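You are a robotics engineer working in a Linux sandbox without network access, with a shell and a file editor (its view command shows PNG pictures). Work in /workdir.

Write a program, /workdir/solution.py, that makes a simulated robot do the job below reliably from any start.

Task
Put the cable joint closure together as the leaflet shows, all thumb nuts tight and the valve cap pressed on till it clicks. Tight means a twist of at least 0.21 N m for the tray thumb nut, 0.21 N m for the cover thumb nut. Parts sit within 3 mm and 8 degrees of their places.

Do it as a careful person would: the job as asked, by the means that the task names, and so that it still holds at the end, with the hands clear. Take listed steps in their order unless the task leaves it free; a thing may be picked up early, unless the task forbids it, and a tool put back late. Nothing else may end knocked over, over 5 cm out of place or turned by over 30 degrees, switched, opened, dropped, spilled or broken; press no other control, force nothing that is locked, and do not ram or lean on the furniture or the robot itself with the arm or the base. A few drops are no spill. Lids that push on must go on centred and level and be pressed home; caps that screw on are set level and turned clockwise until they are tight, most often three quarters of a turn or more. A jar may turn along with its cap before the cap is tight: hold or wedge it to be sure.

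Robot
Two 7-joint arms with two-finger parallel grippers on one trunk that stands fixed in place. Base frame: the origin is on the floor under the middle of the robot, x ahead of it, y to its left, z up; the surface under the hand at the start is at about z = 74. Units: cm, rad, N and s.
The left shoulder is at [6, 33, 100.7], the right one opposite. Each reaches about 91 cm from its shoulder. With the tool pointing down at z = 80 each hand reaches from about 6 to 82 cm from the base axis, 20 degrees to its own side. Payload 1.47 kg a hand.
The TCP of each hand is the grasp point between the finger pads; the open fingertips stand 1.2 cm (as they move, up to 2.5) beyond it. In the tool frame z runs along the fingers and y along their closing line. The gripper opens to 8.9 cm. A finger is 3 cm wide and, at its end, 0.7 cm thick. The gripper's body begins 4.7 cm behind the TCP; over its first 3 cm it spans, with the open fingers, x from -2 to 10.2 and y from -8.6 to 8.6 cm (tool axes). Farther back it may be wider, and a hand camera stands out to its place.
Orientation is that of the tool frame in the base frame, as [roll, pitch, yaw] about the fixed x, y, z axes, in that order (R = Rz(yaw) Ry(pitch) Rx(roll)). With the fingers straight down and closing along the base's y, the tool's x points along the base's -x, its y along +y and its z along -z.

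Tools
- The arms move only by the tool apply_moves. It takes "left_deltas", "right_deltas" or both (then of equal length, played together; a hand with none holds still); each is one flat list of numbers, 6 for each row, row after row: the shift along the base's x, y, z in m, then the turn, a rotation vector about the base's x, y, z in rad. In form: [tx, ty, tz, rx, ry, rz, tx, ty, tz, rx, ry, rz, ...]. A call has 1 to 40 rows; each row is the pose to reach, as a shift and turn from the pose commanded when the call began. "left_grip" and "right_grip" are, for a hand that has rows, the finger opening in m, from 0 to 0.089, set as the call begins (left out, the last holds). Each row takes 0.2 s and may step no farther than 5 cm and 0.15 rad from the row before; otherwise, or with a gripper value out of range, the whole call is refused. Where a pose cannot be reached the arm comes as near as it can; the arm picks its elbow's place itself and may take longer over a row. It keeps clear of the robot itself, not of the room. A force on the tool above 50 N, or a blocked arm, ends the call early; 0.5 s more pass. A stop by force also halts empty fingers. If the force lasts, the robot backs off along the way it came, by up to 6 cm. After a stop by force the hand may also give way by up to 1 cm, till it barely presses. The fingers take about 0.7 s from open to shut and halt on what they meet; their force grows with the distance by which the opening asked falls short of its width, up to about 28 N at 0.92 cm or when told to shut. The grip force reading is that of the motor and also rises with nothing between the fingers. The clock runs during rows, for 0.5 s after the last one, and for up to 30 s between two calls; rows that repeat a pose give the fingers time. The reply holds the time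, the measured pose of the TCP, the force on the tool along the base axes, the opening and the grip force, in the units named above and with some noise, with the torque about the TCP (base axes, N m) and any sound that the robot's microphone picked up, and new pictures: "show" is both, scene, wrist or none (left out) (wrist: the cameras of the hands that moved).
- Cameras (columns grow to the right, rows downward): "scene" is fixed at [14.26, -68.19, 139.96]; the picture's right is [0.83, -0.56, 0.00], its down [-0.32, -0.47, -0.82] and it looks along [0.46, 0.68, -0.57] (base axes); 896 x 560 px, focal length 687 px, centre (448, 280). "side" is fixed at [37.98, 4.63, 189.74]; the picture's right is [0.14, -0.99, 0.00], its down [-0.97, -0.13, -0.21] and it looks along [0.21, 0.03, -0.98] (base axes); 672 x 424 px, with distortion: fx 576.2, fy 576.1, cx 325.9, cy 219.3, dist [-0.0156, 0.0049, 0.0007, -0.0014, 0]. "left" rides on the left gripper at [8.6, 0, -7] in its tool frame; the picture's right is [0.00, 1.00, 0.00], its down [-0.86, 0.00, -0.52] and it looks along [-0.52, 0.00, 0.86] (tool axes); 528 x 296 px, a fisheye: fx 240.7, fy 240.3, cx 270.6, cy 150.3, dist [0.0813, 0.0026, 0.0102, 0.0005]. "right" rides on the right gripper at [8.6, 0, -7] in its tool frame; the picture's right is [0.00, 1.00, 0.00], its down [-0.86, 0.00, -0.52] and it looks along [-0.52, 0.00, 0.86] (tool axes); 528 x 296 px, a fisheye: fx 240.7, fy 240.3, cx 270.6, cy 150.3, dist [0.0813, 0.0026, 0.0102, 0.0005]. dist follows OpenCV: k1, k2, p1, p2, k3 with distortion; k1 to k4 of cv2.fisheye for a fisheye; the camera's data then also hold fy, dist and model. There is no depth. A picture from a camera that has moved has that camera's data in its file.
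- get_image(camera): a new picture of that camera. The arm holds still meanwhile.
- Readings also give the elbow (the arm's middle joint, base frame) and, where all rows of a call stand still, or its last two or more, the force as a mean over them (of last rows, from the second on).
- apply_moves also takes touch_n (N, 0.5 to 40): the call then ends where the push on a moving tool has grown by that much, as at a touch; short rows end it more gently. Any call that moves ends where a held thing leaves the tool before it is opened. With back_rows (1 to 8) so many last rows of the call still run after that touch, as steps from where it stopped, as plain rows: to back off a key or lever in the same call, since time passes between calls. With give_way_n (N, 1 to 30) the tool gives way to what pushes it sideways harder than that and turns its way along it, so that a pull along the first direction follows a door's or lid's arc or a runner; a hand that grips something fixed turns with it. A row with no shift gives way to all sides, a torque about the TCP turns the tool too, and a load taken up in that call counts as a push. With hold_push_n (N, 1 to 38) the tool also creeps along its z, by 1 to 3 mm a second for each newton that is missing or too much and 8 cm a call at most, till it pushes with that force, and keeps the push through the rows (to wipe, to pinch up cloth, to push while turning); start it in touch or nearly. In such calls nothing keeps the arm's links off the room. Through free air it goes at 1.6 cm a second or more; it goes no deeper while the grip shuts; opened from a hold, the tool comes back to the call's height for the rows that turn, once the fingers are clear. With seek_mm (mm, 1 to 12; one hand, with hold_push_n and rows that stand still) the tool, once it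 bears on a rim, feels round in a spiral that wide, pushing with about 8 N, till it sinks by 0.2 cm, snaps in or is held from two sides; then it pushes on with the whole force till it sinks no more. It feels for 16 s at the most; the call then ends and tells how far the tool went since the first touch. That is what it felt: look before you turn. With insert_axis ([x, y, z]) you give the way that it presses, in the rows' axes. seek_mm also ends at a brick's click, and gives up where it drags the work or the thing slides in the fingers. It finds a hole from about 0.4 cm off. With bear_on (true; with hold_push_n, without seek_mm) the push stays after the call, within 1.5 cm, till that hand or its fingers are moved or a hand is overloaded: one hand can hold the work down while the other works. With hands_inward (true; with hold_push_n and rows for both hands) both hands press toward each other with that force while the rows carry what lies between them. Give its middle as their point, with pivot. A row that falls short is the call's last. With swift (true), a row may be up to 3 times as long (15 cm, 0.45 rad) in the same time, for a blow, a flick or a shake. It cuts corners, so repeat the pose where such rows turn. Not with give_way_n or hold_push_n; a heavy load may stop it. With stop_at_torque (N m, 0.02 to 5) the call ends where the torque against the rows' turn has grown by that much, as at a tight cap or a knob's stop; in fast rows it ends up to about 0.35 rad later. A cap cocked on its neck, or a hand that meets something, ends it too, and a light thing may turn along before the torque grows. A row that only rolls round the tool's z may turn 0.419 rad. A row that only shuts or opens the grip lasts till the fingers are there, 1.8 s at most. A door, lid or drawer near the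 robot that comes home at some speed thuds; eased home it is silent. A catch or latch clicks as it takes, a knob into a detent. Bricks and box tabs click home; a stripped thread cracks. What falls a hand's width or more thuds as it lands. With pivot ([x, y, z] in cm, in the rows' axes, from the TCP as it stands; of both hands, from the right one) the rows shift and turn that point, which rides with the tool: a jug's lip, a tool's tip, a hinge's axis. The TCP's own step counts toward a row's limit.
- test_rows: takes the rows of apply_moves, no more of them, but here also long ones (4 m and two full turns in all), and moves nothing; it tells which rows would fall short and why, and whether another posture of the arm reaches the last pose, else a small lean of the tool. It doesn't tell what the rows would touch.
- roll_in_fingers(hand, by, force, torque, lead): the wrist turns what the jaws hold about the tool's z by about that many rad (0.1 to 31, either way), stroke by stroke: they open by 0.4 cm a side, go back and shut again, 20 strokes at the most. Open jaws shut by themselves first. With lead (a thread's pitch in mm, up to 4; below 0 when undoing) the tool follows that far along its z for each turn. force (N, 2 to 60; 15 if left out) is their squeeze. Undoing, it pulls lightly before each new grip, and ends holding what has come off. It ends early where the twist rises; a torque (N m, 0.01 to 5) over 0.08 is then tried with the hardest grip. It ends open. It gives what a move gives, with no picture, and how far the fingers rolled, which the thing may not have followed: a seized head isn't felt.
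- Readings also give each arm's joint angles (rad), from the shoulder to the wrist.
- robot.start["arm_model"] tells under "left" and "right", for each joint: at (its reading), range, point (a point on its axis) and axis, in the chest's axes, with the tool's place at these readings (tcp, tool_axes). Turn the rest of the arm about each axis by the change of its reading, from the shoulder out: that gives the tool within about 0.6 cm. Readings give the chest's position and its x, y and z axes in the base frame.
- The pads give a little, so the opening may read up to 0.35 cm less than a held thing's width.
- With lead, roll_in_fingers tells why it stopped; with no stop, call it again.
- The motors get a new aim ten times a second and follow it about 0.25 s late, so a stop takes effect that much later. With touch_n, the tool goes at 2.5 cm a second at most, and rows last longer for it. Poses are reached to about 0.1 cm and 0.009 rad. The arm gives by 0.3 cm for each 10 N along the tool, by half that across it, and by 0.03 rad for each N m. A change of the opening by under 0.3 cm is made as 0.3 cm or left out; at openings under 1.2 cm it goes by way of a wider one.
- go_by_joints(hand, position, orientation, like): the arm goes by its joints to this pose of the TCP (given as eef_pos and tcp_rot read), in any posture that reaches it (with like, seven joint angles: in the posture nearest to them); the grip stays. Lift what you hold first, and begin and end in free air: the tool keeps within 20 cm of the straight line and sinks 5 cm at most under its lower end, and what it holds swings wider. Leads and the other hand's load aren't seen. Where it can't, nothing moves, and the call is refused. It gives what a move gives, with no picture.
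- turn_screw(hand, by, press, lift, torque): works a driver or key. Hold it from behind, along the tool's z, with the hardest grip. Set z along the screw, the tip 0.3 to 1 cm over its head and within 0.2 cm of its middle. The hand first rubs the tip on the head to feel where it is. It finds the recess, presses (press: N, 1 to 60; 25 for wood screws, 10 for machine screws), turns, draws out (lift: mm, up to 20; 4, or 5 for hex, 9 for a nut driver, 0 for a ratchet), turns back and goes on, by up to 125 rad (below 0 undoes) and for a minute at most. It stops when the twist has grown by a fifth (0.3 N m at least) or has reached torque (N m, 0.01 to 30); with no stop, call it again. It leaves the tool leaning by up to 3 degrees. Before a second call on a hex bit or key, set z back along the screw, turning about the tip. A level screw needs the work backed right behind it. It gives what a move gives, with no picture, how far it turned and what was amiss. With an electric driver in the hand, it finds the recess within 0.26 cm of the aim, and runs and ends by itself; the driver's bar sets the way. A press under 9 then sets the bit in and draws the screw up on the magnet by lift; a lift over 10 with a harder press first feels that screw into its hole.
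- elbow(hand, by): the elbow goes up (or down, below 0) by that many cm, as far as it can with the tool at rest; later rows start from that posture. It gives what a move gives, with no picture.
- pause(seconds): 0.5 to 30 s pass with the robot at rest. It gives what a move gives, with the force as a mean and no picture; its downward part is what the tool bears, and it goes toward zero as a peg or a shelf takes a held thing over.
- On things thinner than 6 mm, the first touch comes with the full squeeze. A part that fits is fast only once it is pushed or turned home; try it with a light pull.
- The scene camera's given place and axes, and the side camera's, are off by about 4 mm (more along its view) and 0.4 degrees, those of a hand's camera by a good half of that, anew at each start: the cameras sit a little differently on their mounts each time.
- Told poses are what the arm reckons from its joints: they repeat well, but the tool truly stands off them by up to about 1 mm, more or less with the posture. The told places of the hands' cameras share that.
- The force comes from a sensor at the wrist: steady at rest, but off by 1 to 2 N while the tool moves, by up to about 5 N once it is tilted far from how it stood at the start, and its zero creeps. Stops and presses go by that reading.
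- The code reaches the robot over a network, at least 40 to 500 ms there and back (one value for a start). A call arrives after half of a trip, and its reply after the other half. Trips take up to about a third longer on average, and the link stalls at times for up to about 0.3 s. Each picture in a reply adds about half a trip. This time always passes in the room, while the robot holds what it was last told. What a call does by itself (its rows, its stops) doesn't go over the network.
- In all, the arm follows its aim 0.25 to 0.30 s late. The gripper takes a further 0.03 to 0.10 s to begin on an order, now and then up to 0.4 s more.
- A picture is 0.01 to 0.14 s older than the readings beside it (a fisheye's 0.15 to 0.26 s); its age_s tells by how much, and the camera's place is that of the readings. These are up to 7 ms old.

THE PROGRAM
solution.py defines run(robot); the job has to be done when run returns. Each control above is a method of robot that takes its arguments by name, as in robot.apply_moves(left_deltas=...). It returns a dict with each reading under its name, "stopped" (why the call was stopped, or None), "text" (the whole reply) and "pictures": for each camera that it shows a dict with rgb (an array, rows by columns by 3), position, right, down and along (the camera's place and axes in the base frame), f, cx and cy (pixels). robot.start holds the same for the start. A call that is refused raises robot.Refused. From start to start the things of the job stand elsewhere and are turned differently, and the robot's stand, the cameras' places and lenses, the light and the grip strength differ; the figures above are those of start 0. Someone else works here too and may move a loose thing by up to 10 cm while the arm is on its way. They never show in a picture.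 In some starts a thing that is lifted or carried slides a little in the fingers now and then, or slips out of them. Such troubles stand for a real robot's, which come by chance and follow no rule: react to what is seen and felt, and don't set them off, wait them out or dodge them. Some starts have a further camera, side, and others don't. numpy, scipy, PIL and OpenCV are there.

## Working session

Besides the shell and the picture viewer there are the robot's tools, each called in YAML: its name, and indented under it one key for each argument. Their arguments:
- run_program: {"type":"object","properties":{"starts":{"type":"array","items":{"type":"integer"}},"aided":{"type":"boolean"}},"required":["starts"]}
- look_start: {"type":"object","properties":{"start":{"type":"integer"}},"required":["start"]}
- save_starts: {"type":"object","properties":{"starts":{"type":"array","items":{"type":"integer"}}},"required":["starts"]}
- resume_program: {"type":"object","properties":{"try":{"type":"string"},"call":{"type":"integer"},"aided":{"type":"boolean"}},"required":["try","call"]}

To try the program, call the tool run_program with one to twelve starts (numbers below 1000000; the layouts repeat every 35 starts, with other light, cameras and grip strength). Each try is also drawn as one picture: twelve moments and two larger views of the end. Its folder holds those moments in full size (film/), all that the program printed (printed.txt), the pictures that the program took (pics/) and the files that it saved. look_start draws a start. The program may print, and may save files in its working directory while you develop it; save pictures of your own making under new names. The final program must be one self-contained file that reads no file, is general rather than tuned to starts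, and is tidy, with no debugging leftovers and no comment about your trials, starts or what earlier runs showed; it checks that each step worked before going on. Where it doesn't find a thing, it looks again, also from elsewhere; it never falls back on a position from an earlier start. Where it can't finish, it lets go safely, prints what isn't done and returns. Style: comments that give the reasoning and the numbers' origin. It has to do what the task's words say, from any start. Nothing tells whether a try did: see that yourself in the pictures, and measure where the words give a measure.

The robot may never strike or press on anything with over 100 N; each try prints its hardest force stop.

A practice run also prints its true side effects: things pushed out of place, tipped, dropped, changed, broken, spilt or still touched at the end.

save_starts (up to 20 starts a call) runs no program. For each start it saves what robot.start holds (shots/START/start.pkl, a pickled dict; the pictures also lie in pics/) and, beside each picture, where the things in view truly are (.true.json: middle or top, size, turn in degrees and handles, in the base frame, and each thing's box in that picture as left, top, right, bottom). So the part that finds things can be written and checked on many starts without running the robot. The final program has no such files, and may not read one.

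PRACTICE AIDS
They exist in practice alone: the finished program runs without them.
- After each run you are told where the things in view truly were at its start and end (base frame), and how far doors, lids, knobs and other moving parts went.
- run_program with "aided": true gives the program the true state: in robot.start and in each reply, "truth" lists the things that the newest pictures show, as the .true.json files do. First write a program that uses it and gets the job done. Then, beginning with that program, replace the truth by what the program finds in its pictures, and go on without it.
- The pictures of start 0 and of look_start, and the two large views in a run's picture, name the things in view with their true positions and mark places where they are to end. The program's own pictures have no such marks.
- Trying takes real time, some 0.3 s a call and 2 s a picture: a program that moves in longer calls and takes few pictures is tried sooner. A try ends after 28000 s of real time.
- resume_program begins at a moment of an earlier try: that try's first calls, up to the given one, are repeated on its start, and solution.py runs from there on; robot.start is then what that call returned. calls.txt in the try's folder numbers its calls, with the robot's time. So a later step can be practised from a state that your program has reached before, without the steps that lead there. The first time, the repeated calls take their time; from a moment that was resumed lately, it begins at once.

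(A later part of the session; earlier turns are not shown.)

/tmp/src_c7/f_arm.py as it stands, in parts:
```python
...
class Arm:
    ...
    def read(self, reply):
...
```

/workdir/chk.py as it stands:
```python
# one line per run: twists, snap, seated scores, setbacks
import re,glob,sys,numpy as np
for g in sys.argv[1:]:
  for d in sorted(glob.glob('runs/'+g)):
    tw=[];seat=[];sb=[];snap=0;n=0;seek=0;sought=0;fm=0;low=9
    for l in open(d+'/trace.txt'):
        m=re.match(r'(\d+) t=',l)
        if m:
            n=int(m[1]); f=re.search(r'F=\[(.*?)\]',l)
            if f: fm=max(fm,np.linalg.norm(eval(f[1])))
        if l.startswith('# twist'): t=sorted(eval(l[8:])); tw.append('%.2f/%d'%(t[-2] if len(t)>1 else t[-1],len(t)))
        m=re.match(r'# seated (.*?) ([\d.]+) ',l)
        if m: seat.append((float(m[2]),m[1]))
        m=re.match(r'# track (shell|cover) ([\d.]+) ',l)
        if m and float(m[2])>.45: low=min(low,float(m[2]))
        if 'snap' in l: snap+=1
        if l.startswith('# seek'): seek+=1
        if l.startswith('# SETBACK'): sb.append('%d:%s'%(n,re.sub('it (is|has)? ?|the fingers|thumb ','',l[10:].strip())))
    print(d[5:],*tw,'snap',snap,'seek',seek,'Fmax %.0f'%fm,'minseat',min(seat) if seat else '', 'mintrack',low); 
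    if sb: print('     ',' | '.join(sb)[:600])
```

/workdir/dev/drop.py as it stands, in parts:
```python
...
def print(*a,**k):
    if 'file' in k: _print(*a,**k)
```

```bash
cd /workdir && sed -n 282,376p src/h_job.py; cat src/c_parts.py
```

```text
# ------------------------------------------------------------------------------------------------
# Fitting one part
# ------------------------------------------------------------------------------------------------

PITCH = 0.1     # the studs are M6


class Step:
    """Takes one part to its seat, and deals with what goes wrong on the way."""

    def __init__(self, bench, kind, seat):
        self.bench, self.kind, self.seat = bench, kind, seat
        self.thing = self.plan = None
        self.lost = False   # whether the part has to be looked for
        self.failed = []    # tool poses at which taking the part did not work
        self.tare = 0.0     # what the wrist's sensor read before the part was taken
        self.sounds = ""    # the replies to all presses since it was put on its seat

    @property
    def arm(self):
        return self.plan.arm

    @property
    def holding(self):
        return self.plan is not None and self.arm.holding

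    @property
    def target(self):
        return self.bench.shell.pose @ self.seat

    @property
    def held(self):
        """Where the part is while it is in the fingers."""
        return self.arm.pose @ inverse(self.plan.grasp)

    @property
    def height(self):
        """How far the held part is above its seat."""
        return self.held[2, 3] - self.target[2, 3]

    def run(self):
        loose = [thing for thing in self.bench.all(self.kind) if thing.seat is None]
        if not loose:
            raise Setback("no %s is to be seen" % self.kind.name)
        self.thing = min(loose, key=lambda thing: self.plan_for(thing)[0])
        for _ in range(14):
            try:
                if self.attempt():
                    self.thing.seat, self.thing.pose = self.seat, self.target
                    return
            except self.bench.troubles as trouble:
                print("%s: %s" % (self.kind.name, trouble))
                note("SETBACK", self.kind.name, trouble)
                if isinstance(trouble, Slipped):
                    self.arm.holding, self.lost, self.thing.pose = False, True, self.held
        for let_go in (self.put_aside, self.release):
            if self.holding:
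                with suppress(*self.bench.troubles):
                    let_go()
        raise Setback("the %s would not go to its place" % self.kind.name)

    def attempt(self):
        """One pick and one place; returns whether the part is now fitted."""
        if self.holding:
            self.put_aside()
        if self.lost:
            self.bench.find_again(self.thing)
        self.approach()
        self.take()
        if not self.plan.fits:
            # What is turned over may topple as it is let go, so it gets a good look afterwards.
            self.lost = tilt(self.thing.pose) > 0.3
            self.put_down()
            return False
        if not self.started():
            self.insert()
        done = self.tighten() if self.kind.twist else self.press()
        if not (self.looks_seated(self.release()) and done):
            raise Setback("it is not home yet")
        return True

    def plan_for(self, thing):
        """Cost and plan of the best next move with a thing."""
        bench, kind, pose, seat = self.bench, self.kind, thing.pose, self.target
        blockers = solids(bench.things, thing)

        def tried(tool):
            return sum(gap(tool, other) < 1.5 and angle_between(tool, other) < 0.4
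                       for other in self.failed)

        def best(options):
            options = [(cost + 3 * tried(pose @ plan.pick), plan) for cost, plan in options]
            return cheapest(options, pose, blockers)
# The parts' sizes are measured from close-up pictures, to about 0.3 mm.  Each frame has its origin
# in the middle of the underside.  The shell's x points from the cartridge ring to the brass pins.
STUDS = rectangle(both(9.0), both(6.6))
RIM, PLATE, STUD_TOP, TRAY_HEIGHT = 5.8, 0.7, 7.5, 1.0


def shell_shape():
    shape = Shape(0.45)
    shape.block(both(13.45), both(5.3), (0, 0.8))                               # floor
    shape.rod(-9.8, 0, 1.35, 0.8, 2.4)                                          # cartridge ring
    shape.circle(-9.8, 0, 2.4, 1.35)
    shape.circle(-9.8, 0, 2.4, 1.08)
    shape.rod(0, 0, 0.3, 4.7, 6.3, "pale")                                      # tray stud
    for side in (-1, 1):
        shape.block(both(13.45), (side * 4.8, side * 5.3), (0, 5.3))            # wall
        shape.block(both(13.45), (side * 4.8, side * 7.95), (5.3, RIM))         # flange
        shape.loop(rectangle(both(13.45), (side * 4.82, side * 7.95)), RIM)
        shape.loop(rectangle(both(13.43), (side * 5.44, side * 5.76)), RIM)     # gasket
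        shape.block((side * 12.5, side * 13.45), both(5.3), (0, 2.4))           # end wall
        for ys in ((-4.8, -3.7), both(1.0), (3.7, 4.8)):                        # teeth by the slots
            shape.block((side * 12.5, side * 13.45), ys, (2.4, 5.0))
            shape.block((side * 12.65, side * 13.35), ys, (5.0, RIM))
            shape.loop(rectangle((side * 12.65, side * 13.35), ys), RIM)
        shape.rod(side * 5.5, 0, 0.4, 1.2, 6.0)                                 # tray post
        shape.rod(9.8, side * 2.1, 0.3, 0.8, 3.0, "yellow")                     # earth pin
    for x, y in STUDS:
        shape.rod(x, y, 0.3, RIM, STUD_TOP - 0.1, "pale")
        shape.circle(x, y, STUD_TOP, 0.2)
    return shape


def stud_shape():
    """What shows of a cover stud above the cover."""
    shape = Shape(0.08, "pale")
    shape.rod(0, 0, 0.29, 0.1, 0.65)
    shape.rod(0, 0, 0.22, 0.8, 1.0)
    shape.circle(0, 0, 1.0, 0.22)
    return shape


def cover_shape():
    shape = Shape(0.45)
    shape.box(both(13.97), both(7.98), (0, PLATE))
    shape.box(both(7.5), both(2.48), (PLATE, 3.0))                              # grip
    shape.rod(0, 0, 0.36, 3.0, 4.1, "yellow")                                   # valve
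    for x, y in STUDS:
        shape.circle(x, y, PLATE, 0.42)
    return shape


def seal_shape(colour, lit=None):
    """An H in plan, with a foot that is chamfered by about 1.5 mm and has two grooves."""
    shape = Shape(0.15, lit or colour)
    shape.block(both(1.0), both(1.2), (0.3, 3.38), colour)
    shape.block(both(0.88), both(1.15), (0, 0.3), colour)
    foot = shape.face(0)
    for side in (-1, 1):
        shape.block((side * 0.56, side * 1.0), both(1.57), (0.3, 3.38), colour)
        shape.block((side * 0.68, side * 0.88), both(1.45), (0, 0.3), colour)
        shape.line((side * 0.88, -1.45, 0), (side * 0.88, 1.45, 0))
        shape.line((-0.6, side * 1.15, 0), (0.6, side * 1.15, 0))
        foot.line((side * 0.57, -1, 0), (side * 0.57, 1, 0))
    half = [(1.0, 1.57), (0.56, 1.57), (0.56, 1.2), (-0.56, 1.2), (-0.56, 1.57), (-1.0, 1.57)]
    outline = half + [(-x, -y) for x, y in half]
    shape.loop(outline, 3.38)
    for corner in outline:
        shape.line((*corner, 0.4), (*corner, 3.38))
    return shape


def lid_shape(colour="white", height=0.4):
    shape = Shape(0.25, colour)
    shape.box(both(7.0), both(2.7), (0, height), "pale" if colour == "white" else colour)
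    for x, radius in ((-5.5, 0.48), (0, 0.41), (5.5, 0.48)):
        shape.circle(x, 0, 0, radius)
        shape.circle(x, 0, height, radius)
    return shape


def tray_shape(colour):
    """A thicker lid, with two pockets of seven white sleeves each."""
    shape = lid_shape(colour, TRAY_HEIGHT)
    top = shape.face(TRAY_HEIGHT)
    for side in (-1, 1):
        shape.block((side * 1.0, side * 4.6), both(2.1), (0.5, TRAY_HEIGHT + 0.001), "any")
        for y in np.linspace(-1.95, 1.95, 14):
            top.line((side * 2.3, y, TRAY_HEIGHT), (side * 3.3, y, TRAY_HEIGHT))
    return shape


def link_shape():
    shape = Shape(0.15, "lime")
    shape.box(both(0.7), both(2.9), (0, 0.4), "brassy")
    shape.box(both(0.59), both(1.16), (0.4, 3.97))
    for y in both(2.1):
        shape.circle(0, y, 0.4, 0.38)
    return shape


def cartridge_shape():
    shape = Shape(0.15, "yellow")
    shape.rod(0, 0, 0.945, 0.3, 3.6, "pale")
    shape.cylinder(0, 0, 0.85, 0, 0.05, "pale")                                 # chamfered foot
    shape.cylinder(0, 0, 1.0, 3.6, 4.58)
    return shape


def nut_shape():
    shape = Shape(0.15, "yellow")
    shape.rod(0, 0, 0.75, 0, 0.6, "brassy")
    shape.cylinder(0, 0, 1.34, 0.6, 1.6, "brassy")
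    shape.circle(0, 0, 1.6, 0.31)
    shape.circle(0, 0, 0, 0.31)
    shape.circle(0, 0, 0, 0.75)
    shape.face(0).circle(0, 0, 0, 0.75)
    return shape


def cap_shape():
    shape = Shape(0.12, "blue")
    shape.cylinder(0, 0, 0.78, 0, 1.67)
    shape.face(0).circle(0, 0, 0, 0.42)
    return shape


def leaflet_shape():
    """A board that leans back by 30 degrees from the origin, as a flight of steps, and its base."""
    shape = Shape(1.0, "colourless", swing=0.35)    # it faces its reader
    shape.block((0, 20), both(21.15), (0, 0.1))
    shape.block((0.6, 15.4), both(21.1), (0, 1.0))
    for share in np.arange(1, 13) / 12:
        shape.block((15.25 * share, 15.4), both(21.1), (0, 26.4 * share - 0.1))
    shape.line((0, -21.15, 0.2), (0, 21.15, 0.2))
    for y in both(21.15):
        shape.line((0, y, 0.2), (15.25, y, 26.5))
        shape.line((0, y, 0.1), (20, y, 0.1))
    return shape


@dataclass(eq=False)
class Kind:
    """A sort of part, and how it is held and fitted."""
    name: str
    shape: Shape
    grips: tuple = ()       # (tool yaw in the part's frame, width); the first is used for fitting
    tip: float = 0.0        # height of the fingertips above the part's underside
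    bite: float = 0.6       # from the fingertips up to the middle of the gripped faces
    lead: float = 0.0       # how far above its seat the part meets its slot, pins or posts
    push: float = 6.0       # force that takes it home
    twist: float = 0.0      # N m that the task asks of a nut
    stand: float = 0.0      # height of its underside above the bench as it is laid out


ACROSS_X, ACROSS_Y = np.pi / 2, 0.0
PUSH_FIT = 26.0     # the task gives 6 to 24 N for push fits

STUD = stud_shape()
SHELL = Kind("shell", shell_shape())
LEAFLET = Kind("leaflet", leaflet_shape())
COVER = Kind("cover", cover_shape(), ((ACROSS_Y, 5.0),), tip=1.0, bite=1.0, lead=1.7, push=10.0)
RED_SEAL = Kind("blanking seal", seal_shape("red"), ((ACROSS_X, 2.0), (ACROSS_Y, 3.15)),
                tip=1.5, bite=0.9, lead=3.4, push=PUSH_FIT)
GREY_SEAL = replace(RED_SEAL, name="cable seal", shape=seal_shape("grey", "lit grey"))
CARTRIDGE = Kind("cartridge", cartridge_shape(), ((0.0, 2.0),), tip=2.9, bite=1.1,
                 lead=1.6, push=10.0)
LINK = Kind("earth link", link_shape(), ((ACROSS_X, 1.2), (ACROSS_Y, 2.4)), tip=2.6, bite=0.7,
            lead=2.6, push=12.0)
BLUE_TRAY = Kind("blue tray", tray_shape("blue"), ((ACROSS_Y, 5.4),), tip=0.18, bite=0.4, lead=5.4)
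ORANGE_TRAY = replace(BLUE_TRAY, name="orange tray", shape=tray_shape("orange"), lead=4.4)
GREEN_TRAY = replace(BLUE_TRAY, name="green tray", shape=tray_shape("green"), lead=3.4)
BROWN_TRAY = replace(ORANGE_TRAY, name="brown tray", lead=2.4)
LID = replace(BLUE_TRAY, name="tray lid", shape=lid_shape(), tip=-0.12, bite=0.3,
              lead=1.4, stand=1.0)
COVER_NUT = Kind("cover thumb nut", nut_shape(), ((0.0, 2.7),), tip=0.45, lead=1.0,
                 twist=0.21)
TRAY_NUT = replace(COVER_NUT, name="tray thumb nut")
CAP = Kind("valve cap", cap_shape(), ((0.0, 1.6),), tip=0.35, lead=1.3,
           push=PUSH_FIT)

# Pairs that share a model and a colour range: the first of each is the duller one.
DULLER = {TRAY_NUT: COVER_NUT, BROWN_TRAY: ORANGE_TRAY}
VIVID = 0.665   # saturation: brown and brass have 0.4 to 0.62, orange and yellow over 0.7

# The leaflet's steps, each with the part's seat in the shell's frame.
STEPS = [
    (RED_SEAL, flat(-13, 2.35, 2.4)), (GREY_SEAL, flat(-13, -2.35, 2.4)),
    (GREY_SEAL, flat(13, 2.35, 2.4)), (RED_SEAL, flat(13, -2.35, 2.4)),
    (CARTRIDGE, flat(-9.8, 0, 0.7)), (LINK, flat(9.8, 0, 0.7)),
    *[(kind, flat(z=1.2 + level * TRAY_HEIGHT))
      for level, kind in enumerate((BLUE_TRAY, ORANGE_TRAY, GREEN_TRAY, BROWN_TRAY, LID))],
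    (TRAY_NUT, flat(z=1.6 + 4 * TRAY_HEIGHT)),
    (COVER, flat(z=RIM)),
    # Crosswise, so that the cover comes down evenly.
    *[(COVER_NUT, flat(*STUDS[corner], RIM + PLATE)) for corner in (0, 2, 1, 3)],
    (CAP, flat(z=RIM + 3.15)),
]


@dataclass(eq=False)
class Thing:
    """One part, where it was last seen; a fitted part also has its seat."""
    kind: Kind
    pose: np.ndarray
    seat: np.ndarray = None


def solids(things, *but):
    return [(thing.kind.shape, thing.pose) for thing in things if thing not in but]


def finger_length(opening):
    """TCP to fingertips.  They swing on 5.5 cm links: 1.2 cm when open, 2.5 cm at most."""
    return np.sqrt(5.5 ** 2 - (opening / 2 - 0.9) ** 2) - 3.0


def gripper_shape(opening):
    """The hand in the tool's frame: the task's figures, and the fingers' steps from pictures."""
    shape, tip, inner = Shape(), finger_length(opening), opening / 2
    for side in (-1, 1):
        for thick, start, end in ((0.7, 0, 2), (1.25, 2, 4.5), (2.3, 4.5, 5.1), (3.3, 5.1, 7.5)):
            shape.block(both(1.5), (side * inner, side * (inner + thick)), (tip - start, tip - end))
    shape.block(both(2.0), both(max(6.0, inner + 4.2)), (-4.7, -7.7))
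    shape.block(both(4.0), both(6.5), (-7.7, -30))
    return shape
```

```bash
cd /workdir && python3 chk.py '020*' | cut -c1-420; cat ev.sh tr.sh
```

```text
020_start287 0.28/20 0.30/9 0.31/15 0.34/9 0.29/9 snap 1 seek 0 Fmax 28 minseat (0.629, 'cartridge') mintrack 0.737
      124:green tray not home yet | 128:green tray  did not close on it | 136:green tray  did not close on it | 144:green tray  did not close on it
020_start288 0.28/20 0.29/9 snap 0 seek 0 Fmax 23 minseat (0.718, 'cable seal') mintrack 0.707
      155:tray nut not where was | 275:cover nut not where was | 322:cover nut not where was | 326:cover nut the left hand met something | 330:cover nut the left hand met something | 334:cover nut the left hand met something | 338:cover nut the left hand met something | 342:cover nut the left hand met something | 346:cover nut the left hand met something | 350:cover nut the left hand met something | 354:cover nut the
020_start289 0.29/9 0.38/8 0.34/11 0.33/9 0.29/6 snap 1 seek 0 Fmax 30 minseat (0.662, 'earth link') mintrack 0.711
      77:cartridge not home yet | 125:green tray slipped out of  | 141:green tray slipped out of 
020_start290 0.29/12 0.28/6 0.29/7 0.39/5 0.28/8 snap 1 seek 0 Fmax 29 minseat (0.637, 'cartridge') mintrack 0.648
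020_start293 0.28/8 0.34/10 0.32/5 0.29/8 0.30/9 snap 1 seek 0 Fmax 29 minseat (0.619, 'cartridge') mintrack 0.638
      36:cable seal slid in  | 80:cartridge slid in  | 104:earth link slipped out of  | 152:orange tray slipped out of  | 194:orange tray slid in  | 253:tray nut slipped out of 
020_start295 snap 0 seek 0 Fmax 21 minseat (0.653, 'earth link') mintrack 0.766
      105:orange tray slid in  | 160:tray nut not where was | 199:tray nut the left hand met something | 242:tray nut the left arm fell short | 285:tray nut the left arm fell short | 325:tray nut the left arm fell short | 340:tray nut the left hand met something | 381:tray nut the left arm fell short | 396:tray nut the left hand met something | 438:tray nut the left arm fell short | 453:tray nut the left hand met som
020_start296 0.29/20 0.32/16 0.29/8 0.31/8 0.31/4 0.31/10 snap 1 seek 0 Fmax 31 minseat (0.661, 'cartridge') mintrack 0.741
      23:blanking seal not where was | 141:brown tray slid in  | 304:cover nut not home yet
020_start297 0.33/10 0.37/6 0.31/14 0.31/11 0.30/9 snap 1 seek 0 Fmax 30 minseat (0.668, 'cartridge') mintrack 0.674
      113:green tray slipped out of 
020_start298 0.23/30 0.30/6 0.33/12 0.28/10 0.30/23 snap 0 seek 0 Fmax 24 minseat (0.651, 'cartridge') mintrack 0.674
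020_start299 0.28/10 0.31/9 0.28/7 0.28/18 0.28/7 snap 1 seek 1 Fmax 29 minseat (0.306, 'cable seal') mintrack 0.655
      24:blanking seal slid in  | 54:cable seal not home yet | 124:earth link not home yet | 146:earth link not home yet | 209:brown tray slid in  | 210:brown tray slipped out of 
020_start300 0.29/7 0.37/11 0.29/6 0.35/10 0.31/6 snap 1 seek 1 Fmax 30 minseat (0.647, 'cover') mintrack 0.63
020_start302 snap 0 seek 0 Fmax 29 minseat (0.684, 'earth link') mintrack 0.801
      101:blue tray not home yet | 105:blue tray  did not close on it | 113:blue tray  did not close on it | 124:blue tray  did not close on it | 134:blue tray  did not close on it | 141:blue tray  did not close on it | 149:blue tray  did not close on it | 158:blue tray  did not close on it | 166:blue tray  did not close on it | 175:blue tray  did not close on it | 182:blue tray  did not close on it | 189:blue tray  
#!/bin/sh
# compact event view: ev.sh RUN FROM TO
./tr.sh $1 $2 $3 400 | grep -v 'cand\|pic \|^# track\|^# close\|^# load 0' | grep -E '^#|!!|push|grip=0.0 ' | sed 's/ q=\[[^]]*\]//; s/ Tz=[-0-9.]*//; s/ t=[0-9.]*//; s/[a-z]*=[0-9]*x\[[^]]*\] -> //; s/ hand out of reach, approached as far as the arm can//; s/ 0.000//; s/(left hand)//; s/(right hand)//; s/cover thumb //' | cut -c1-${4:-170}
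#!/bin/bash
# tr.sh RUN FROM TO : calls and notes
awk -v a=$2 -v b=$3 '/^[0-9]+ t=/{n=$1} n>=a&&n<=b' /workdir/runs/$1/trace.txt | grep -v '   cand' | sed -e 's/swift=True //' -e 's/stopped in row/row/' | tr '\n' '\r' | sed 's/\r    pic \([0-9]*\) [a-z]*/ P\1/g' | tr '\r' '\n' | cut -c1-${4:-230}
```

```bash
cd /workdir && grep -n 'PLAN\|twist\|track shell\|track cover ' runs/020_start298/trace.txt | cut -c1-220 | sed -n 30,100p
```

```text
406:# track shell 0.820 <62.63,-2.74,73.99 y-92.3 t0.2> [0.016,-0.036,0.004]
408:# PLAN tray lid 0.000 right True 0.700 <73.75,-43.45,75.00 y-16.0 t0.0> <73.75,-43.45,77.08 y-16.0 t180.0> <62.61,-2.76,81.27 y87.7 t179.8> 5.400 <62.61,-2.76,79.19 y87.7 t0.2>
424:# track shell 0.839 <62.59,-2.68,74.01 y-92.2 t0.2> [-0.041,0.067,0.021]
433:# track shell 0.856 <62.60,-2.72,74.00 y-92.3 t0.2> [0.013,-0.045,-0.014]
435:# PLAN tray thumb nut 0.000 left True 0.700 <73.85,18.53,74.00 y0.0 t0.0> <73.85,18.53,76.93 y30.0 t180.0> <62.58,-2.74,82.53 y27.7 t179.8> 2.700 <62.59,-2.74,79.60 y-2.3 t0.2>
452:# track shell 0.813 <62.73,-2.73,74.00 y-91.8 t0.2> [0.125,-0.01,0.0]
502:# twist [0.0,0.01,0.1,0.07,0.13,0.06,0.1,0.06,0.09,0.08,0.07,0.04,0.12,0.11,0.22,0.12,0.08,0.25,0.06,0.1,0.07,0.09,0.23,0.18,0.13,0.15,0.12,0.18,0.09,0.12]
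512:# twist [0.1,0.06,-0.04,0.18,0.37,0.3]
516:# track shell 0.188 <64.38,-4.02,73.97 y-94.0 t0.2> [1.658,-1.283,-0.024]
533:# track shell 0.814 <62.60,-2.78,73.96 y-160.6 t0.1> [0.065,-0.066,-0.035]
535:# PLAN cover 0.000 left True 0.700 <56.85,33.22,74.00 y-0.5 t0.0> <56.85,33.22,77.26 y-0.5 t180.0> <62.59,-2.76,83.02 y19.4 t179.9> 5.000 <62.60,-2.77,79.76 y19.4 t0.1>
538:# track shell 0.876 <62.61,-2.81,74.01 y-160.7 t0.1> [0.015,-0.038,0.045]
541:# track cover 0.754 <56.99,33.23,74.00 y-0.5 t0.0> [0.138,0.005,0.0]
544:# track cover 0.766 <56.92,33.27,74.00 y-0.5 t0.0> [-0.065,0.042,0.0]
545:# track cover 0.784 <56.93,33.24,73.99 y-0.4 t0.2> [0.007,-0.027,-0.006]
563:# PLAN cover thumb nut 0.000 left True 0.700 <44.02,20.09,74.00 y0.1 t0.0> <44.02,20.09,76.93 y30.1 t180.0> <68.92,6.40,83.44 y49.3 t179.9> 2.700 <68.93,6.39,80.50 y19.3 t0.1>
566:# track cover thumb nut 0.850 <44.11,20.13,74.00 y0.1 t0.0> [0.088,0.044,0.0]
569:# track cover thumb nut 0.785 <44.11,20.17,74.00 y0.0 t0.0> [-0.003,0.036,0.0]
570:# track cover thumb nut 0.856 <44.10,20.14,74.00 y0.0 t0.0> [-0.002,-0.025,-0.005]
579:# track cover 0.674 <62.68,-2.74,79.92 y-160.7 t0.2> [0.067,0.062,0.118]
612:# twist [0.09,0.12,0.21,0.24,0.27,0.22,0.15,0.11,0.08,0.23,0.33,0.36]
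616:# track cover 0.770 <62.75,-2.88,79.84 y-160.6 t0.2> [0.078,-0.139,-0.082]
618:# PLAN cover thumb nut 0.000 left True 0.700 <65.39,18.70,74.00 y0.0 t0.0> <65.39,18.70,76.93 y30.0 t180.0> <56.46,-12.09,83.50 y19.4 t179.8> 2.700 <56.46,-12.10,80.57 y-10.6 t0.2>
621:# track cover thumb nut 0.841 <65.40,18.64,74.00 y0.0 t0.0> [0.014,-0.066,0.0]
624:# track cover thumb nut 0.808 <65.45,18.72,74.00 y0.0 t0.0> [0.047,0.086,0.0]
625:# track cover thumb nut 0.834 <65.39,18.65,73.94 y0.0 t0.0> [-0.059,-0.073,-0.063]
634:# track cover 0.705 <62.77,-2.83,79.81 y-160.7 t0.1> [0.019,0.055,-0.029]
665:# twist [0.06,0.05,0.09,0.11,0.17,0.13,0.25,0.28,0.26,0.35]
669:# track cover 0.789 <62.73,-2.89,79.76 y-160.5 t0.1> [-0.044,-0.059,-0.052]
671:# PLAN cover thumb nut 0.000 left True 0.700 <45.79,7.89,74.00 y0.0 t0.0> <45.79,7.89,76.93 y15.0 t180.0> <52.05,0.33,83.41 y34.5 t179.9> 2.700 <52.04,0.32,80.48 y19.5 t0.1>
674:# track cover thumb nut 0.851 <45.78,7.91,74.00 y0.1 t0.0> [-0.012,0.018,0.0]
677:# track cover thumb nut 0.805 <45.82,7.96,74.00 y0.1 t0.0> [0.042,0.056,0.0]
678:# track cover thumb nut 0.851 <45.79,7.92,73.97 y0.1 t0.0> [-0.036,-0.04,-0.029]
687:# track cover 0.708 <62.86,-2.79,79.92 y-161.1 t0.2> [0.129,0.097,0.159]
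731:# twist [0.04,0.09,0.05,0.13,0.13,0.17,0.27,0.16,0.15,0.06,0.06,0.1,0.27,0.23,0.38,0.21,0.2,0.16,0.14,0.09,0.08,0.23,0.3]
735:# track cover 0.739 <62.70,-2.85,79.81 y-160.5 t0.3> [-0.161,-0.058,-0.108]
737:# PLAN cover thumb nut 0.000 right False 0.700 <74.77,-6.84,74.00 y0.1 t0.0> <74.78,-8.03,76.74 y90.1 t120.0> <60.00,-22.70,76.74 y90.0 t120.0> 2.700 <60.00,-21.50,74.00 y0.0 t0.0>
741:# track cover thumb nut 0.798 <74.85,-6.78,74.00 y0.1 t0.0> [0.073,0.052,0.0]
744:# track cover thumb nut 0.804 <74.80,-6.85,74.00 y0.1 t0.0> [-0.043,-0.062,0.0]
745:# track cover thumb nut 0.841 <74.82,-6.87,74.08 y0.0 t0.0> [0.015,-0.021,0.082]
760:# PLAN cover thumb nut 0.000 right False 0.700 <60.00,-21.50,74.00 y0.0 t0.0> <60.00,-21.50,76.93 y15.0 t180.0> <60.00,-21.50,76.93 y15.0 t180.0> 2.700 <60.00,-21.50,74.00 y0.0 t0.0>
763:# track cover thumb nut 0.839 <60.01,-21.49,74.00 y0.0 t0.0> [0.007,0.007,0.0]
766:# track cover thumb nut 0.767 <60.01,-21.50,74.00 y0.0 t0.0> [0.003,-0.009,0.0]
767:# track cover thumb nut 0.844 <59.99,-21.50,73.96 y0.1 t0.0> [-0.019,-0.003,-0.035]
780:# PLAN cover thumb nut 0.000 right False 0.700 <60.00,-21.50,74.00 y0.0 t0.0> <60.00,-21.50,76.93 y15.0 t180.0> <60.00,-21.50,76.93 y15.0 t180.0> 2.700 <60.00,-21.50,74.00 y0.0 t0.0>
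783:# track cover thumb nut 0.844 <60.01,-21.45,74.00 y0.0 t0.0> [0.008,0.045,0.0]
786:# track cover thumb nut 0.755 <60.05,-21.44,74.00 y0.0 t0.0> [0.038,0.019,0.0]
787:# track cover thumb nut 0.833 <59.99,-21.46,73.95 y0.0 t0.0> [-0.051,-0.02,-0.046]
800:# PLAN cover thumb nut 0.000 right False 0.700 <60.00,-21.50,74.00 y0.0 t0.0> <60.00,-21.50,76.93 y15.0 t180.0> <60.00,-21.50,76.93 y15.0 t180.0> 2.700 <60.00,-21.50,74.00 y0.0 t0.0>
803:# track cover thumb nut 0.843 <60.04,-21.45,74.00 y0.0 t0.0> [0.042,0.05,0.0]
806:# track cover thumb nut 0.749 <60.06,-21.48,74.00 y0.0 t0.0> [0.015,-0.028,0.0]
807:# track cover thumb nut 0.835 <60.03,-21.46,73.97 y0.1 t0.0> [-0.026,0.019,-0.026]
820:# PLAN cover thumb nut 0.000 right False 0.700 <60.00,-21.50,74.00 y0.0 t0.0> <60.00,-21.50,76.93 y15.0 t180.0> <60.00,-21.50,76.93 y15.0 t180.0> 2.700 <60.00,-21.50,74.00 y0.0 t0.0>
823:# track cover thumb nut 0.827 <60.00,-21.51,74.00 y0.0 t0.0> [0.004,-0.007,0.0]
826:# track cover thumb nut 0.766 <60.03,-21.51,74.00 y0.0 t0.0> [0.031,-0.001,0.0]
827:# track cover thumb nut 0.835 <60.00,-21.52,73.97 y0.0 t0.0> [-0.037,-0.008,-0.034]
840:# PLAN cover thumb nut 0.000 right False 0.700 <60.00,-21.50,74.00 y0.0 t0.0> <60.00,-21.50,76.93 y15.0 t180.0> <60.00,-21.50,76.93 y15.0 t180.0> 2.700 <60.00,-21.50,74.00 y0.0 t0.0>
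843:# track cover thumb nut 0.846 <60.10,-21.52,74.00 y0.0 t0.0> [0.099,-0.018,0.0]
846:# track cover thumb nut 0.780 <60.14,-21.53,74.00 y0.0 t0.0> [0.045,-0.016,0.0]
847:# track cover thumb nut 0.845 <60.09,-21.53,73.96 y0.0 t0.0> [-0.049,0.003,-0.043]
860:# PLAN cover thumb nut 0.000 right False 0.700 <60.00,-21.50,74.00 y0.0 t0.0> <60.00,-21.50,76.93 y15.0 t180.0> <60.00,-21.50,76.93 y15.0 t180.0> 2.700 <60.00,-21.50,74.00 y0.0 t0.0>
863:# track cover thumb nut 0.859 <60.04,-21.49,74.00 y0.0 t0.0> [0.039,0.012,0.0]
866:# track cover thumb nut 0.749 <60.08,-21.50,74.00 y0.0 t0.0> [0.045,-0.017,0.0]
867:# track cover thumb nut 0.841 <60.02,-21.50,73.93 y0.1 t0.0> [-0.066,0.009,-0.07]
880:# PLAN cover thumb nut 0.000 right False 0.700 <60.00,-21.50,74.00 y0.0 t0.0> <60.00,-21.50,76.93 y15.0 t180.0> <60.00,-21.50,76.93 y15.0 t180.0> 2.700 <60.00,-21.50,74.00 y0.0 t0.0>
883:# track cover thumb nut 0.849 <60.09,-21.38,74.00 y0.0 t0.0> [0.094,0.116,0.0]
886:# track cover thumb nut 0.776 <60.12,-21.38,74.00 y0.0 t0.0> [0.022,0.001,0.0]
887:# track cover thumb nut 0.849 <60.08,-21.39,73.96 y0.1 t0.0> [-0.036,-0.006,-0.041]
900:# PLAN cover thumb nut 0.000 right False 0.700 <60.00,-21.50,74.00 y0.0 t0.0> <60.00,-21.50,76.93 y15.0 t180.0> <60.00,-21.50,76.93 y15.0 t180.0> 2.700 <60.00,-21.50,74.00 y0.0 t0.0>
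903:# track cover thumb nut 0.851 <60.08,-21.47,74.00 y0.0 t0.0> [0.076,0.035,0.0]
906:# track cover thumb nut 0.780 <60.11,-21.46,74.00 y0.0 t0.0> [0.036,0.01,0.0]
```

View /workdir/runs/020_start298/film.png

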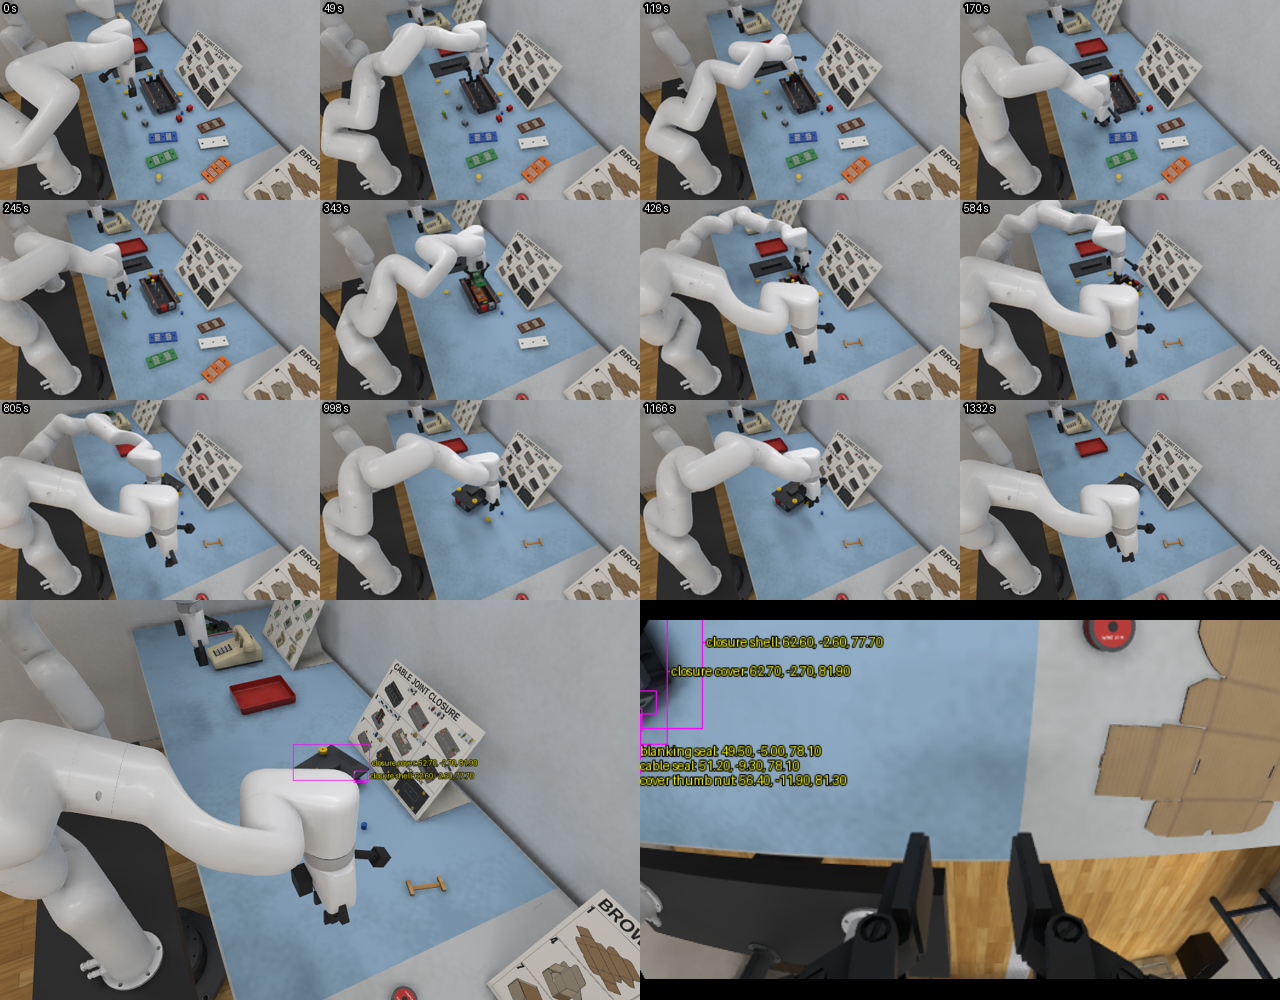

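```bash
cd /workdir && sed -n 453,516p runs/020_start298/trace.txt | sed 's/ q=\[[^]]*\]//; s/[a-z]*=[0-9]*x\[[^]]*\] -> //' | cut -c1-200
```

```text
152 t=431.5 p=[62.7,-2.71,84.29] F=[-0.4,-0.1,-0.3] Tz=0.0 w=2.8 g=27.6
153 t=433.3 touch_n=4.0 p=[62.67,-2.74,83.03] F=[-0.2,0.1,0.6] Tz=-0.01 w=2.76 g=27.5 !! stopped in row 5 (left hand): touch
# touch tray thumb nut [-0.012,0.003,0.533]
154 t=436.9 hold_push_n=4 p=[62.66,-2.71,82.95] F=[-0.5,0.3,2.6] Tz=0.0 w=2.76 g=28.2
155 t=440.8 left_grip=0.037 p=[62.69,-2.74,82.79] F=[-0.6,0.3,0.6] Tz=0.0 w=3.67 g=0.1
156 t=445.0 stop_at_torque=0.1 left_grip=0.0225 p=[62.67,-2.72,82.69] F=[-0.6,0.1,0.7] Tz=0.03 w=2.8 g=16.6
157 t=448.8 left_grip=0.037 p=[62.69,-2.73,82.97] F=[0.4,0.2,0.8] Tz=0.0 w=3.67 g=0.0
158 t=453.1 stop_at_torque=0.1 left_grip=0.0225 p=[62.65,-2.72,82.8] F=[0.5,-0.7,0.5] Tz=0.02 w=2.69 g=14.9
159 t=456.9 left_grip=0.037 p=[62.65,-2.67,82.83] F=[-0.3,0.2,0.2] Tz=0.01 w=3.67 g=0.1
160 t=461.2 stop_at_torque=0.1 left_grip=0.0225 p=[62.62,-2.74,82.63] F=[-0.6,-0.9,0.5] Tz=0.02 w=2.8 g=16.2
161 t=465.0 left_grip=0.037 p=[62.66,-2.71,82.75] F=[-0.5,0.4,0.4] Tz=0.0 w=3.71 g=0.1
162 t=469.3 stop_at_torque=0.1 left_grip=0.0225 p=[62.71,-2.73,82.59] F=[3.6,-0.9,0.1] Tz=0.03 w=2.73 g=14.8
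163 t=473.1 left_grip=0.037 p=[62.63,-2.82,82.65] F=[-0.8,-0.1,0.9] Tz=0.0 w=3.64 g=0.2
164 t=478.1 stop_at_torque=0.1 left_grip=0.0225 p=[62.65,-2.72,82.43] F=[0.7,-0.7,0.0] Tz=-0.02 w=2.76 g=16.5
165 t=482.8 left_grip=0.037 p=[62.69,-2.69,82.47] F=[-0.1,-0.3,0.6] Tz=0.01 w=3.67 g=0.1
166 t=487.4 stop_at_torque=0.1 left_grip=0.0225 p=[62.65,-2.74,82.31] F=[0.9,-1.1,0.0] Tz=-0.03 w=2.76 g=15.7
167 t=491.4 left_grip=0.037 p=[62.61,-2.72,82.54] F=[-0.8,0.0,0.0] Tz=0.01 w=3.67 g=0.1
168 t=495.0 stop_at_torque=0.1 left_grip=0.0225 p=[62.62,-2.74,82.47] F=[0.3,-0.4,-0.1] Tz=-0.06 w=2.73 g=16.2 !! stopped in row 12 (left hand): the torque grew by the amount asked
169 t=498.2 left_grip=0.037 p=[62.7,-2.72,82.37] F=[-0.3,0.0,0.0] Tz=0.01 w=3.64 g=0.0
170 t=500.4 left_grip=0.0 p=[62.68,-2.74,82.32] F=[0.8,-1.4,0.1] Tz=0.01 w=2.76 g=27.8
171 t=502.4 left_grip=0.0 p=[62.68,-2.71,82.31] F=[1.4,-1.4,-2.5] Tz=0.02 w=2.73 g=28.3
172 t=503.6 left_grip=0.0 p=[62.65,-2.7,82.31] F=[-0.7,-0.3,-3.2] Tz=0.11 w=2.73 g=27.9
173 t=504.9 left_grip=0.0 p=[62.72,-2.68,82.31] F=[0.9,-0.4,-4.3] Tz=0.08 w=2.73 g=28.0
174 t=506.1 left_grip=0.0 p=[62.69,-2.68,82.31] F=[-0.6,0.1,-3.7] Tz=0.14 w=2.73 g=27.9
175 t=507.3 left_grip=0.0 p=[62.73,-2.67,82.29] F=[-1.2,0.6,-3.4] Tz=0.07 w=2.69 g=27.5
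176 t=508.5 left_grip=0.0 p=[62.75,-2.68,82.29] F=[-0.9,0.3,-3.8] Tz=0.11 w=2.69 g=28.2
177 t=509.7 left_grip=0.0 p=[62.74,-2.67,82.28] F=[-0.2,-0.5,-4.6] Tz=0.07 w=2.69 g=28.0
178 t=510.9 left_grip=0.0 p=[62.72,-2.68,82.28] F=[0.1,0.7,-4.4] Tz=0.1 w=2.73 g=27.5
179 t=512.1 left_grip=0.0 p=[62.69,-2.72,82.28] F=[-1.0,0.8,-3.5] Tz=0.09 w=2.73 g=27.4
180 t=513.3 left_grip=0.0 p=[62.71,-2.69,82.28] F=[-1.6,0.4,-3.2] Tz=0.08 w=2.73 g=28.0
181 t=514.6 left_grip=0.0 p=[62.73,-2.68,82.28] F=[-1.2,0.6,-3.2] Tz=0.05 w=2.73 g=27.8
182 t=515.8 left_grip=0.0 p=[62.72,-2.72,82.28] F=[-0.6,-0.4,-4.6] Tz=0.13 w=2.73 g=28.0
183 t=517.0 left_grip=0.0 p=[62.74,-2.69,82.28] F=[0.6,-0.4,-4.7] Tz=0.12 w=2.73 g=28.6
184 t=518.2 left_grip=0.0 p=[62.73,-2.71,82.28] F=[-0.2,-0.7,-3.8] Tz=0.23 w=2.73 g=27.8
185 t=519.4 left_grip=0.0 p=[62.73,-2.67,82.28] F=[0.1,-1.0,-4.2] Tz=0.13 w=2.73 g=27.9
186 t=520.6 left_grip=0.0 p=[62.72,-2.67,82.28] F=[0.7,-0.8,-4.3] Tz=0.09 w=2.73 g=27.6
187 t=521.9 left_grip=0.0 p=[62.73,-2.68,82.28] F=[0.1,0.9,-2.6] Tz=0.26 w=2.73 g=27.7
188 t=523.2 left_grip=0.0 p=[62.62,-2.72,82.28] F=[-2.5,-0.6,-2.3] Tz=0.07 w=2.73 g=27.6
189 t=524.4 left_grip=0.0 p=[62.74,-2.65,82.27] F=[-0.1,0.9,-3.8] Tz=0.11 w=2.73 g=28.1
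190 t=525.6 left_grip=0.0 p=[62.68,-2.79,82.26] F=[-1.7,0.3,-3.0] Tz=0.08 w=2.76 g=27.7
191 t=526.9 left_grip=0.0 p=[62.71,-2.66,82.28] F=[-1.1,0.7,-4.0] Tz=0.1 w=2.76 g=27.9
192 t=528.1 left_grip=0.0 p=[62.71,-2.74,82.28] F=[0.0,-0.4,-3.8] Tz=0.24 w=2.76 g=27.8
193 t=529.3 left_grip=0.0 p=[62.71,-2.73,82.28] F=[-1.6,0.5,-3.1] Tz=0.19 w=2.76 g=27.5
194 t=530.6 left_grip=0.0 p=[62.68,-2.68,82.27] F=[-1.8,0.4,-3.6] Tz=0.14 w=2.76 g=27.8
195 t=531.8 left_grip=0.0 p=[62.7,-2.7,82.27] F=[0.4,0.5,-3.6] Tz=0.16 w=2.76 g=27.9
196 t=533.0 left_grip=0.0 p=[62.7,-2.76,82.26] F=[-1.5,1.0,-3.0] Tz=0.13 w=2.76 g=27.6
197 t=534.2 left_grip=0.0 p=[62.73,-2.72,82.25] F=[0.5,0.0,-3.8] Tz=0.19 w=2.76 g=28.0
198 t=535.5 left_grip=0.0 p=[62.7,-2.71,82.25] F=[0.1,-0.4,-5.1] Tz=0.1 w=2.8 g=27.6
199 t=536.7 left_grip=0.0 p=[62.67,-2.73,82.25] F=[-0.1,-0.9,-4.1] Tz=0.13 w=2.8 g=28.3
# twist [0.0,0.01,0.1,0.07,0.13,0.06,0.1,0.06,0.09,0.08,0.07,0.04,0.12,0.11,0.22,0.12,0.08,0.25,0.06,0.1,0.07,0.09,0.23,0.18,0.13,0.15,0.12,0.18,0.09,0.12]
200 t=541.5 left_grip=0.037 p=[62.67,-2.72,82.52] F=[-0.2,0.0,-0.5] Tz=0.0 w=3.67 g=0.1
201 t=543.0 stop_at_torque=0.1 left_grip=0.0225 p=[62.64,-2.8,82.44] F=[-1.8,0.0,-0.5] Tz=-0.07 w=2.8 g=18.0 !! stopped in row 3 (left hand): the torque grew by the amount asked
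202 t=545.4 left_grip=0.037 p=[62.63,-2.69,82.47] F=[-0.2,-0.1,-0.5] Tz=0.01 w=3.71 g=0.0
203 t=546.9 left_grip=0.0 p=[62.63,-2.73,82.5] F=[-0.8,0.0,1.5] Tz=0.11 w=2.8 g=27.7
204 t=548.1 left_grip=0.0 p=[62.61,-2.7,82.48] F=[-0.1,0.1,0.2] Tz=0.07 w=2.76 g=27.8
205 t=549.3 left_grip=0.0 p=[62.63,-2.77,82.46] F=[0.1,-0.8,0.0] Tz=-0.03 w=2.73 g=27.7
206 t=550.5 left_grip=0.0 p=[62.62,-2.75,82.46] F=[0.2,-0.6,-0.2] Tz=0.19 w=2.69 g=27.7
207 t=551.8 left_grip=0.0 p=[62.62,-2.73,82.46] F=[-0.3,0.1,0.0] Tz=0.38 w=2.73 g=27.9
208 t=553.0 left_grip=0.0 p=[62.62,-2.72,82.46] F=[-0.8,1.0,0.9] Tz=0.31 w=2.76 g=27.8
# twist [0.1,0.06,-0.04,0.18,0.37,0.3]
209 t=554.2 left_grip=0.033 p=[62.62,-2.73,82.46] F=[-0.6,-0.1,0.0] Tz=0.01 w=3.29 g=0.0
210 t=556.1 p=[62.71,-2.62,89.47] F=[-0.4,0.1,-0.6] Tz=0.01 w=3.29 g=0.2
    pic 65 left
# track shell 0.188 <64.38,-4.02,73.97 y-94.0 t0.2> [1.658,-1.283,-0.024]
```

```bash
cd /workdir && cat > tw.py <<'EOF'
import re,glob,sys,numpy as np
for d in sorted(sum((glob.glob('runs/'+p) for p in sys.argv[1:]),[])):
    L=open(d+'/trace.txt').read().split('\n')
    kind='';yaw=None
    for i,l in enumerate(L):
        if l.startswith('# PLAN'): kind=l.split()[2]; hand='L' if ' left ' in l else 'R'
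        m=re.match(r'# track (shell|cover) ([0-9.]+) <\S+ y(\S+)',l)
        if m and float(m[2])>0.55: yaw=float(m[3])
        if l.startswith('# twist'):
            t=eval(l[8:]); n=len(t)
            F=np.array([eval(re.search(r'F=(\[[^]]*\])',x)[1]) for x in L[i-n:i]])
            P=np.array([eval(re.search(r' p=(\[[^]]*\])',x)[1]) for x in L[i-n:i]])
            y2=None
            for x in L[i:]:
                m=re.match(r'# track (shell|cover) ([0-9.]+) <\S+ y(\S+)',x)
                if m and float(m[2])>0.55: y2=float(m[3]);break
            s=sorted(t)
            print(d[5:],kind,hand,'n',n,'top3',s[-3:],'last4 %.2f'%np.mean(t[-4:]),'Fz %.1f'%F[1:,2].mean(),'Fxy %.1f'%np.hypot(*F[:,:2].T).mean(),'dz %.2f'%(P[-1,2]-P[0,2]),'turn %.1f'%((y2 or 0)-yaw))
EOF
python3 tw.py '019*' '020*' | awk '{print}' | grep tray; echo; python3 tw.py '019*' '020*' | grep cover | awk '$5>=13'
```

```text
019_start231 tray L n 10 top3 [0.25, 0.29, 0.36] last4 0.28 Fz 0.3 Fxy 3.0 dz 0.00 turn -0.2
019_start235 tray L n 18 top3 [0.25, 0.32, 0.34] last4 0.15 Fz 0.1 Fxy 0.8 dz -0.02 turn -0.1
019_start239 tray L n 13 top3 [0.25, 0.29, 0.33] last4 0.21 Fz 0.4 Fxy 0.9 dz 0.02 turn 0.1
019_start244 tray L n 10 top3 [0.26, 0.28, 0.33] last4 0.27 Fz -0.4 Fxy 0.9 dz -0.01 turn -0.2
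019_start248 tray L n 14 top3 [0.27, 0.32, 0.41] last4 0.31 Fz -0.4 Fxy 0.7 dz 0.00 turn -0.2
019_start256 tray L n 14 top3 [0.22, 0.3, 0.3] last4 0.15 Fz 0.4 Fxy 0.7 dz -0.03 turn 0.0
019_start257 tray R n 30 top3 [0.25, 0.26, 0.26] last4 0.10 Fz 0.5 Fxy 2.2 dz -0.06 turn -0.1
019_start259 tray L n 11 top3 [0.25, 0.28, 0.3] last4 0.27 Fz 0.2 Fxy 1.0 dz -0.01 turn -0.1
020_start287 tray L n 20 top3 [0.27, 0.28, 0.28] last4 0.15 Fz -0.2 Fxy 2.4 dz 0.03 turn 0.0
020_start288 tray L n 20 top3 [0.26, 0.28, 0.29] last4 0.16 Fz -0.1 Fxy 0.5 dz -0.02 turn 0.0
020_start289 tray L n 9 top3 [0.24, 0.29, 0.34] last4 0.27 Fz -0.3 Fxy 1.2 dz -0.03 turn -0.1
020_start290 tray L n 12 top3 [0.23, 0.29, 0.37] last4 0.27 Fz -0.3 Fxy 1.2 dz 0.00 turn 0.0
020_start293 tray L n 8 top3 [0.27, 0.28, 0.28] last4 0.25 Fz 0.5 Fxy 1.9 dz -0.02 turn -0.1
020_start296 tray L n 20 top3 [0.27, 0.29, 0.33] last4 0.14 Fz 0.2 Fxy 0.5 dz -0.02 turn -0.1
020_start297 tray L n 10 top3 [0.26, 0.33, 0.36] last4 0.30 Fz 0.1 Fxy 0.5 dz -0.01 turn -0.1
020_start298 tray L n 30 top3 [0.22, 0.23, 0.25] last4 0.13 Fz -3.7 Fxy 1.1 dz -0.07 turn -68.8
020_start298 tray L n 6 top3 [0.18, 0.3, 0.37] last4 0.20 Fz 0.2 Fxy 0.7 dz -0.04 turn -68.8
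020_start299 tray L n 10 top3 [0.22, 0.28, 0.31] last4 0.26 Fz 0.3 Fxy 0.4 dz -0.01 turn -0.2
020_start300 tray L n 7 top3 [0.22, 0.29, 0.32] last4 0.26 Fz 0.3 Fxy 0.7 dz 0.00 turn 0.0

019_start235 cover L n 15 top3 [0.25, 0.28, 0.32] last4 0.27 Fz 0.3 Fxy 1.0 dz 0.00 turn 0.3
019_start248 cover L n 15 top3 [0.27, 0.32, 0.38] last4 0.27 Fz 0.0 Fxy 0.5 dz -0.01 turn 0.0
019_start256 cover R n 13 top3 [0.27, 0.28, 0.36] last4 0.21 Fz 0.8 Fxy 1.1 dz -0.07 turn 0.0
019_start257 cover R n 13 top3 [0.22, 0.31, 0.31] last4 0.26 Fz 0.3 Fxy 3.3 dz 0.00 turn 0.0
019_start259 cover R n 16 top3 [0.25, 0.29, 0.34] last4 0.17 Fz -0.2 Fxy 0.5 dz -0.03 turn -0.1
020_start287 cover R n 15 top3 [0.24, 0.31, 0.32] last4 0.26 Fz -0.1 Fxy 0.9 dz -0.02 turn 0.1
020_start296 cover L n 16 top3 [0.26, 0.32, 0.39] last4 0.30 Fz 0.5 Fxy 0.5 dz -0.02 turn 0.0
020_start297 cover L n 14 top3 [0.26, 0.31, 0.39] last4 0.29 Fz 0.5 Fxy 2.6 dz -0.01 turn -0.2
020_start298 cover L n 23 top3 [0.27, 0.3, 0.38] last4 0.17 Fz 0.7 Fxy 1.4 dz -0.04 turn 0.6
020_start299 cover L n 18 top3 [0.26, 0.28, 0.3] last4 0.11 Fz 0.8 Fxy 0.8 dz -0.01 turn 0.0
```

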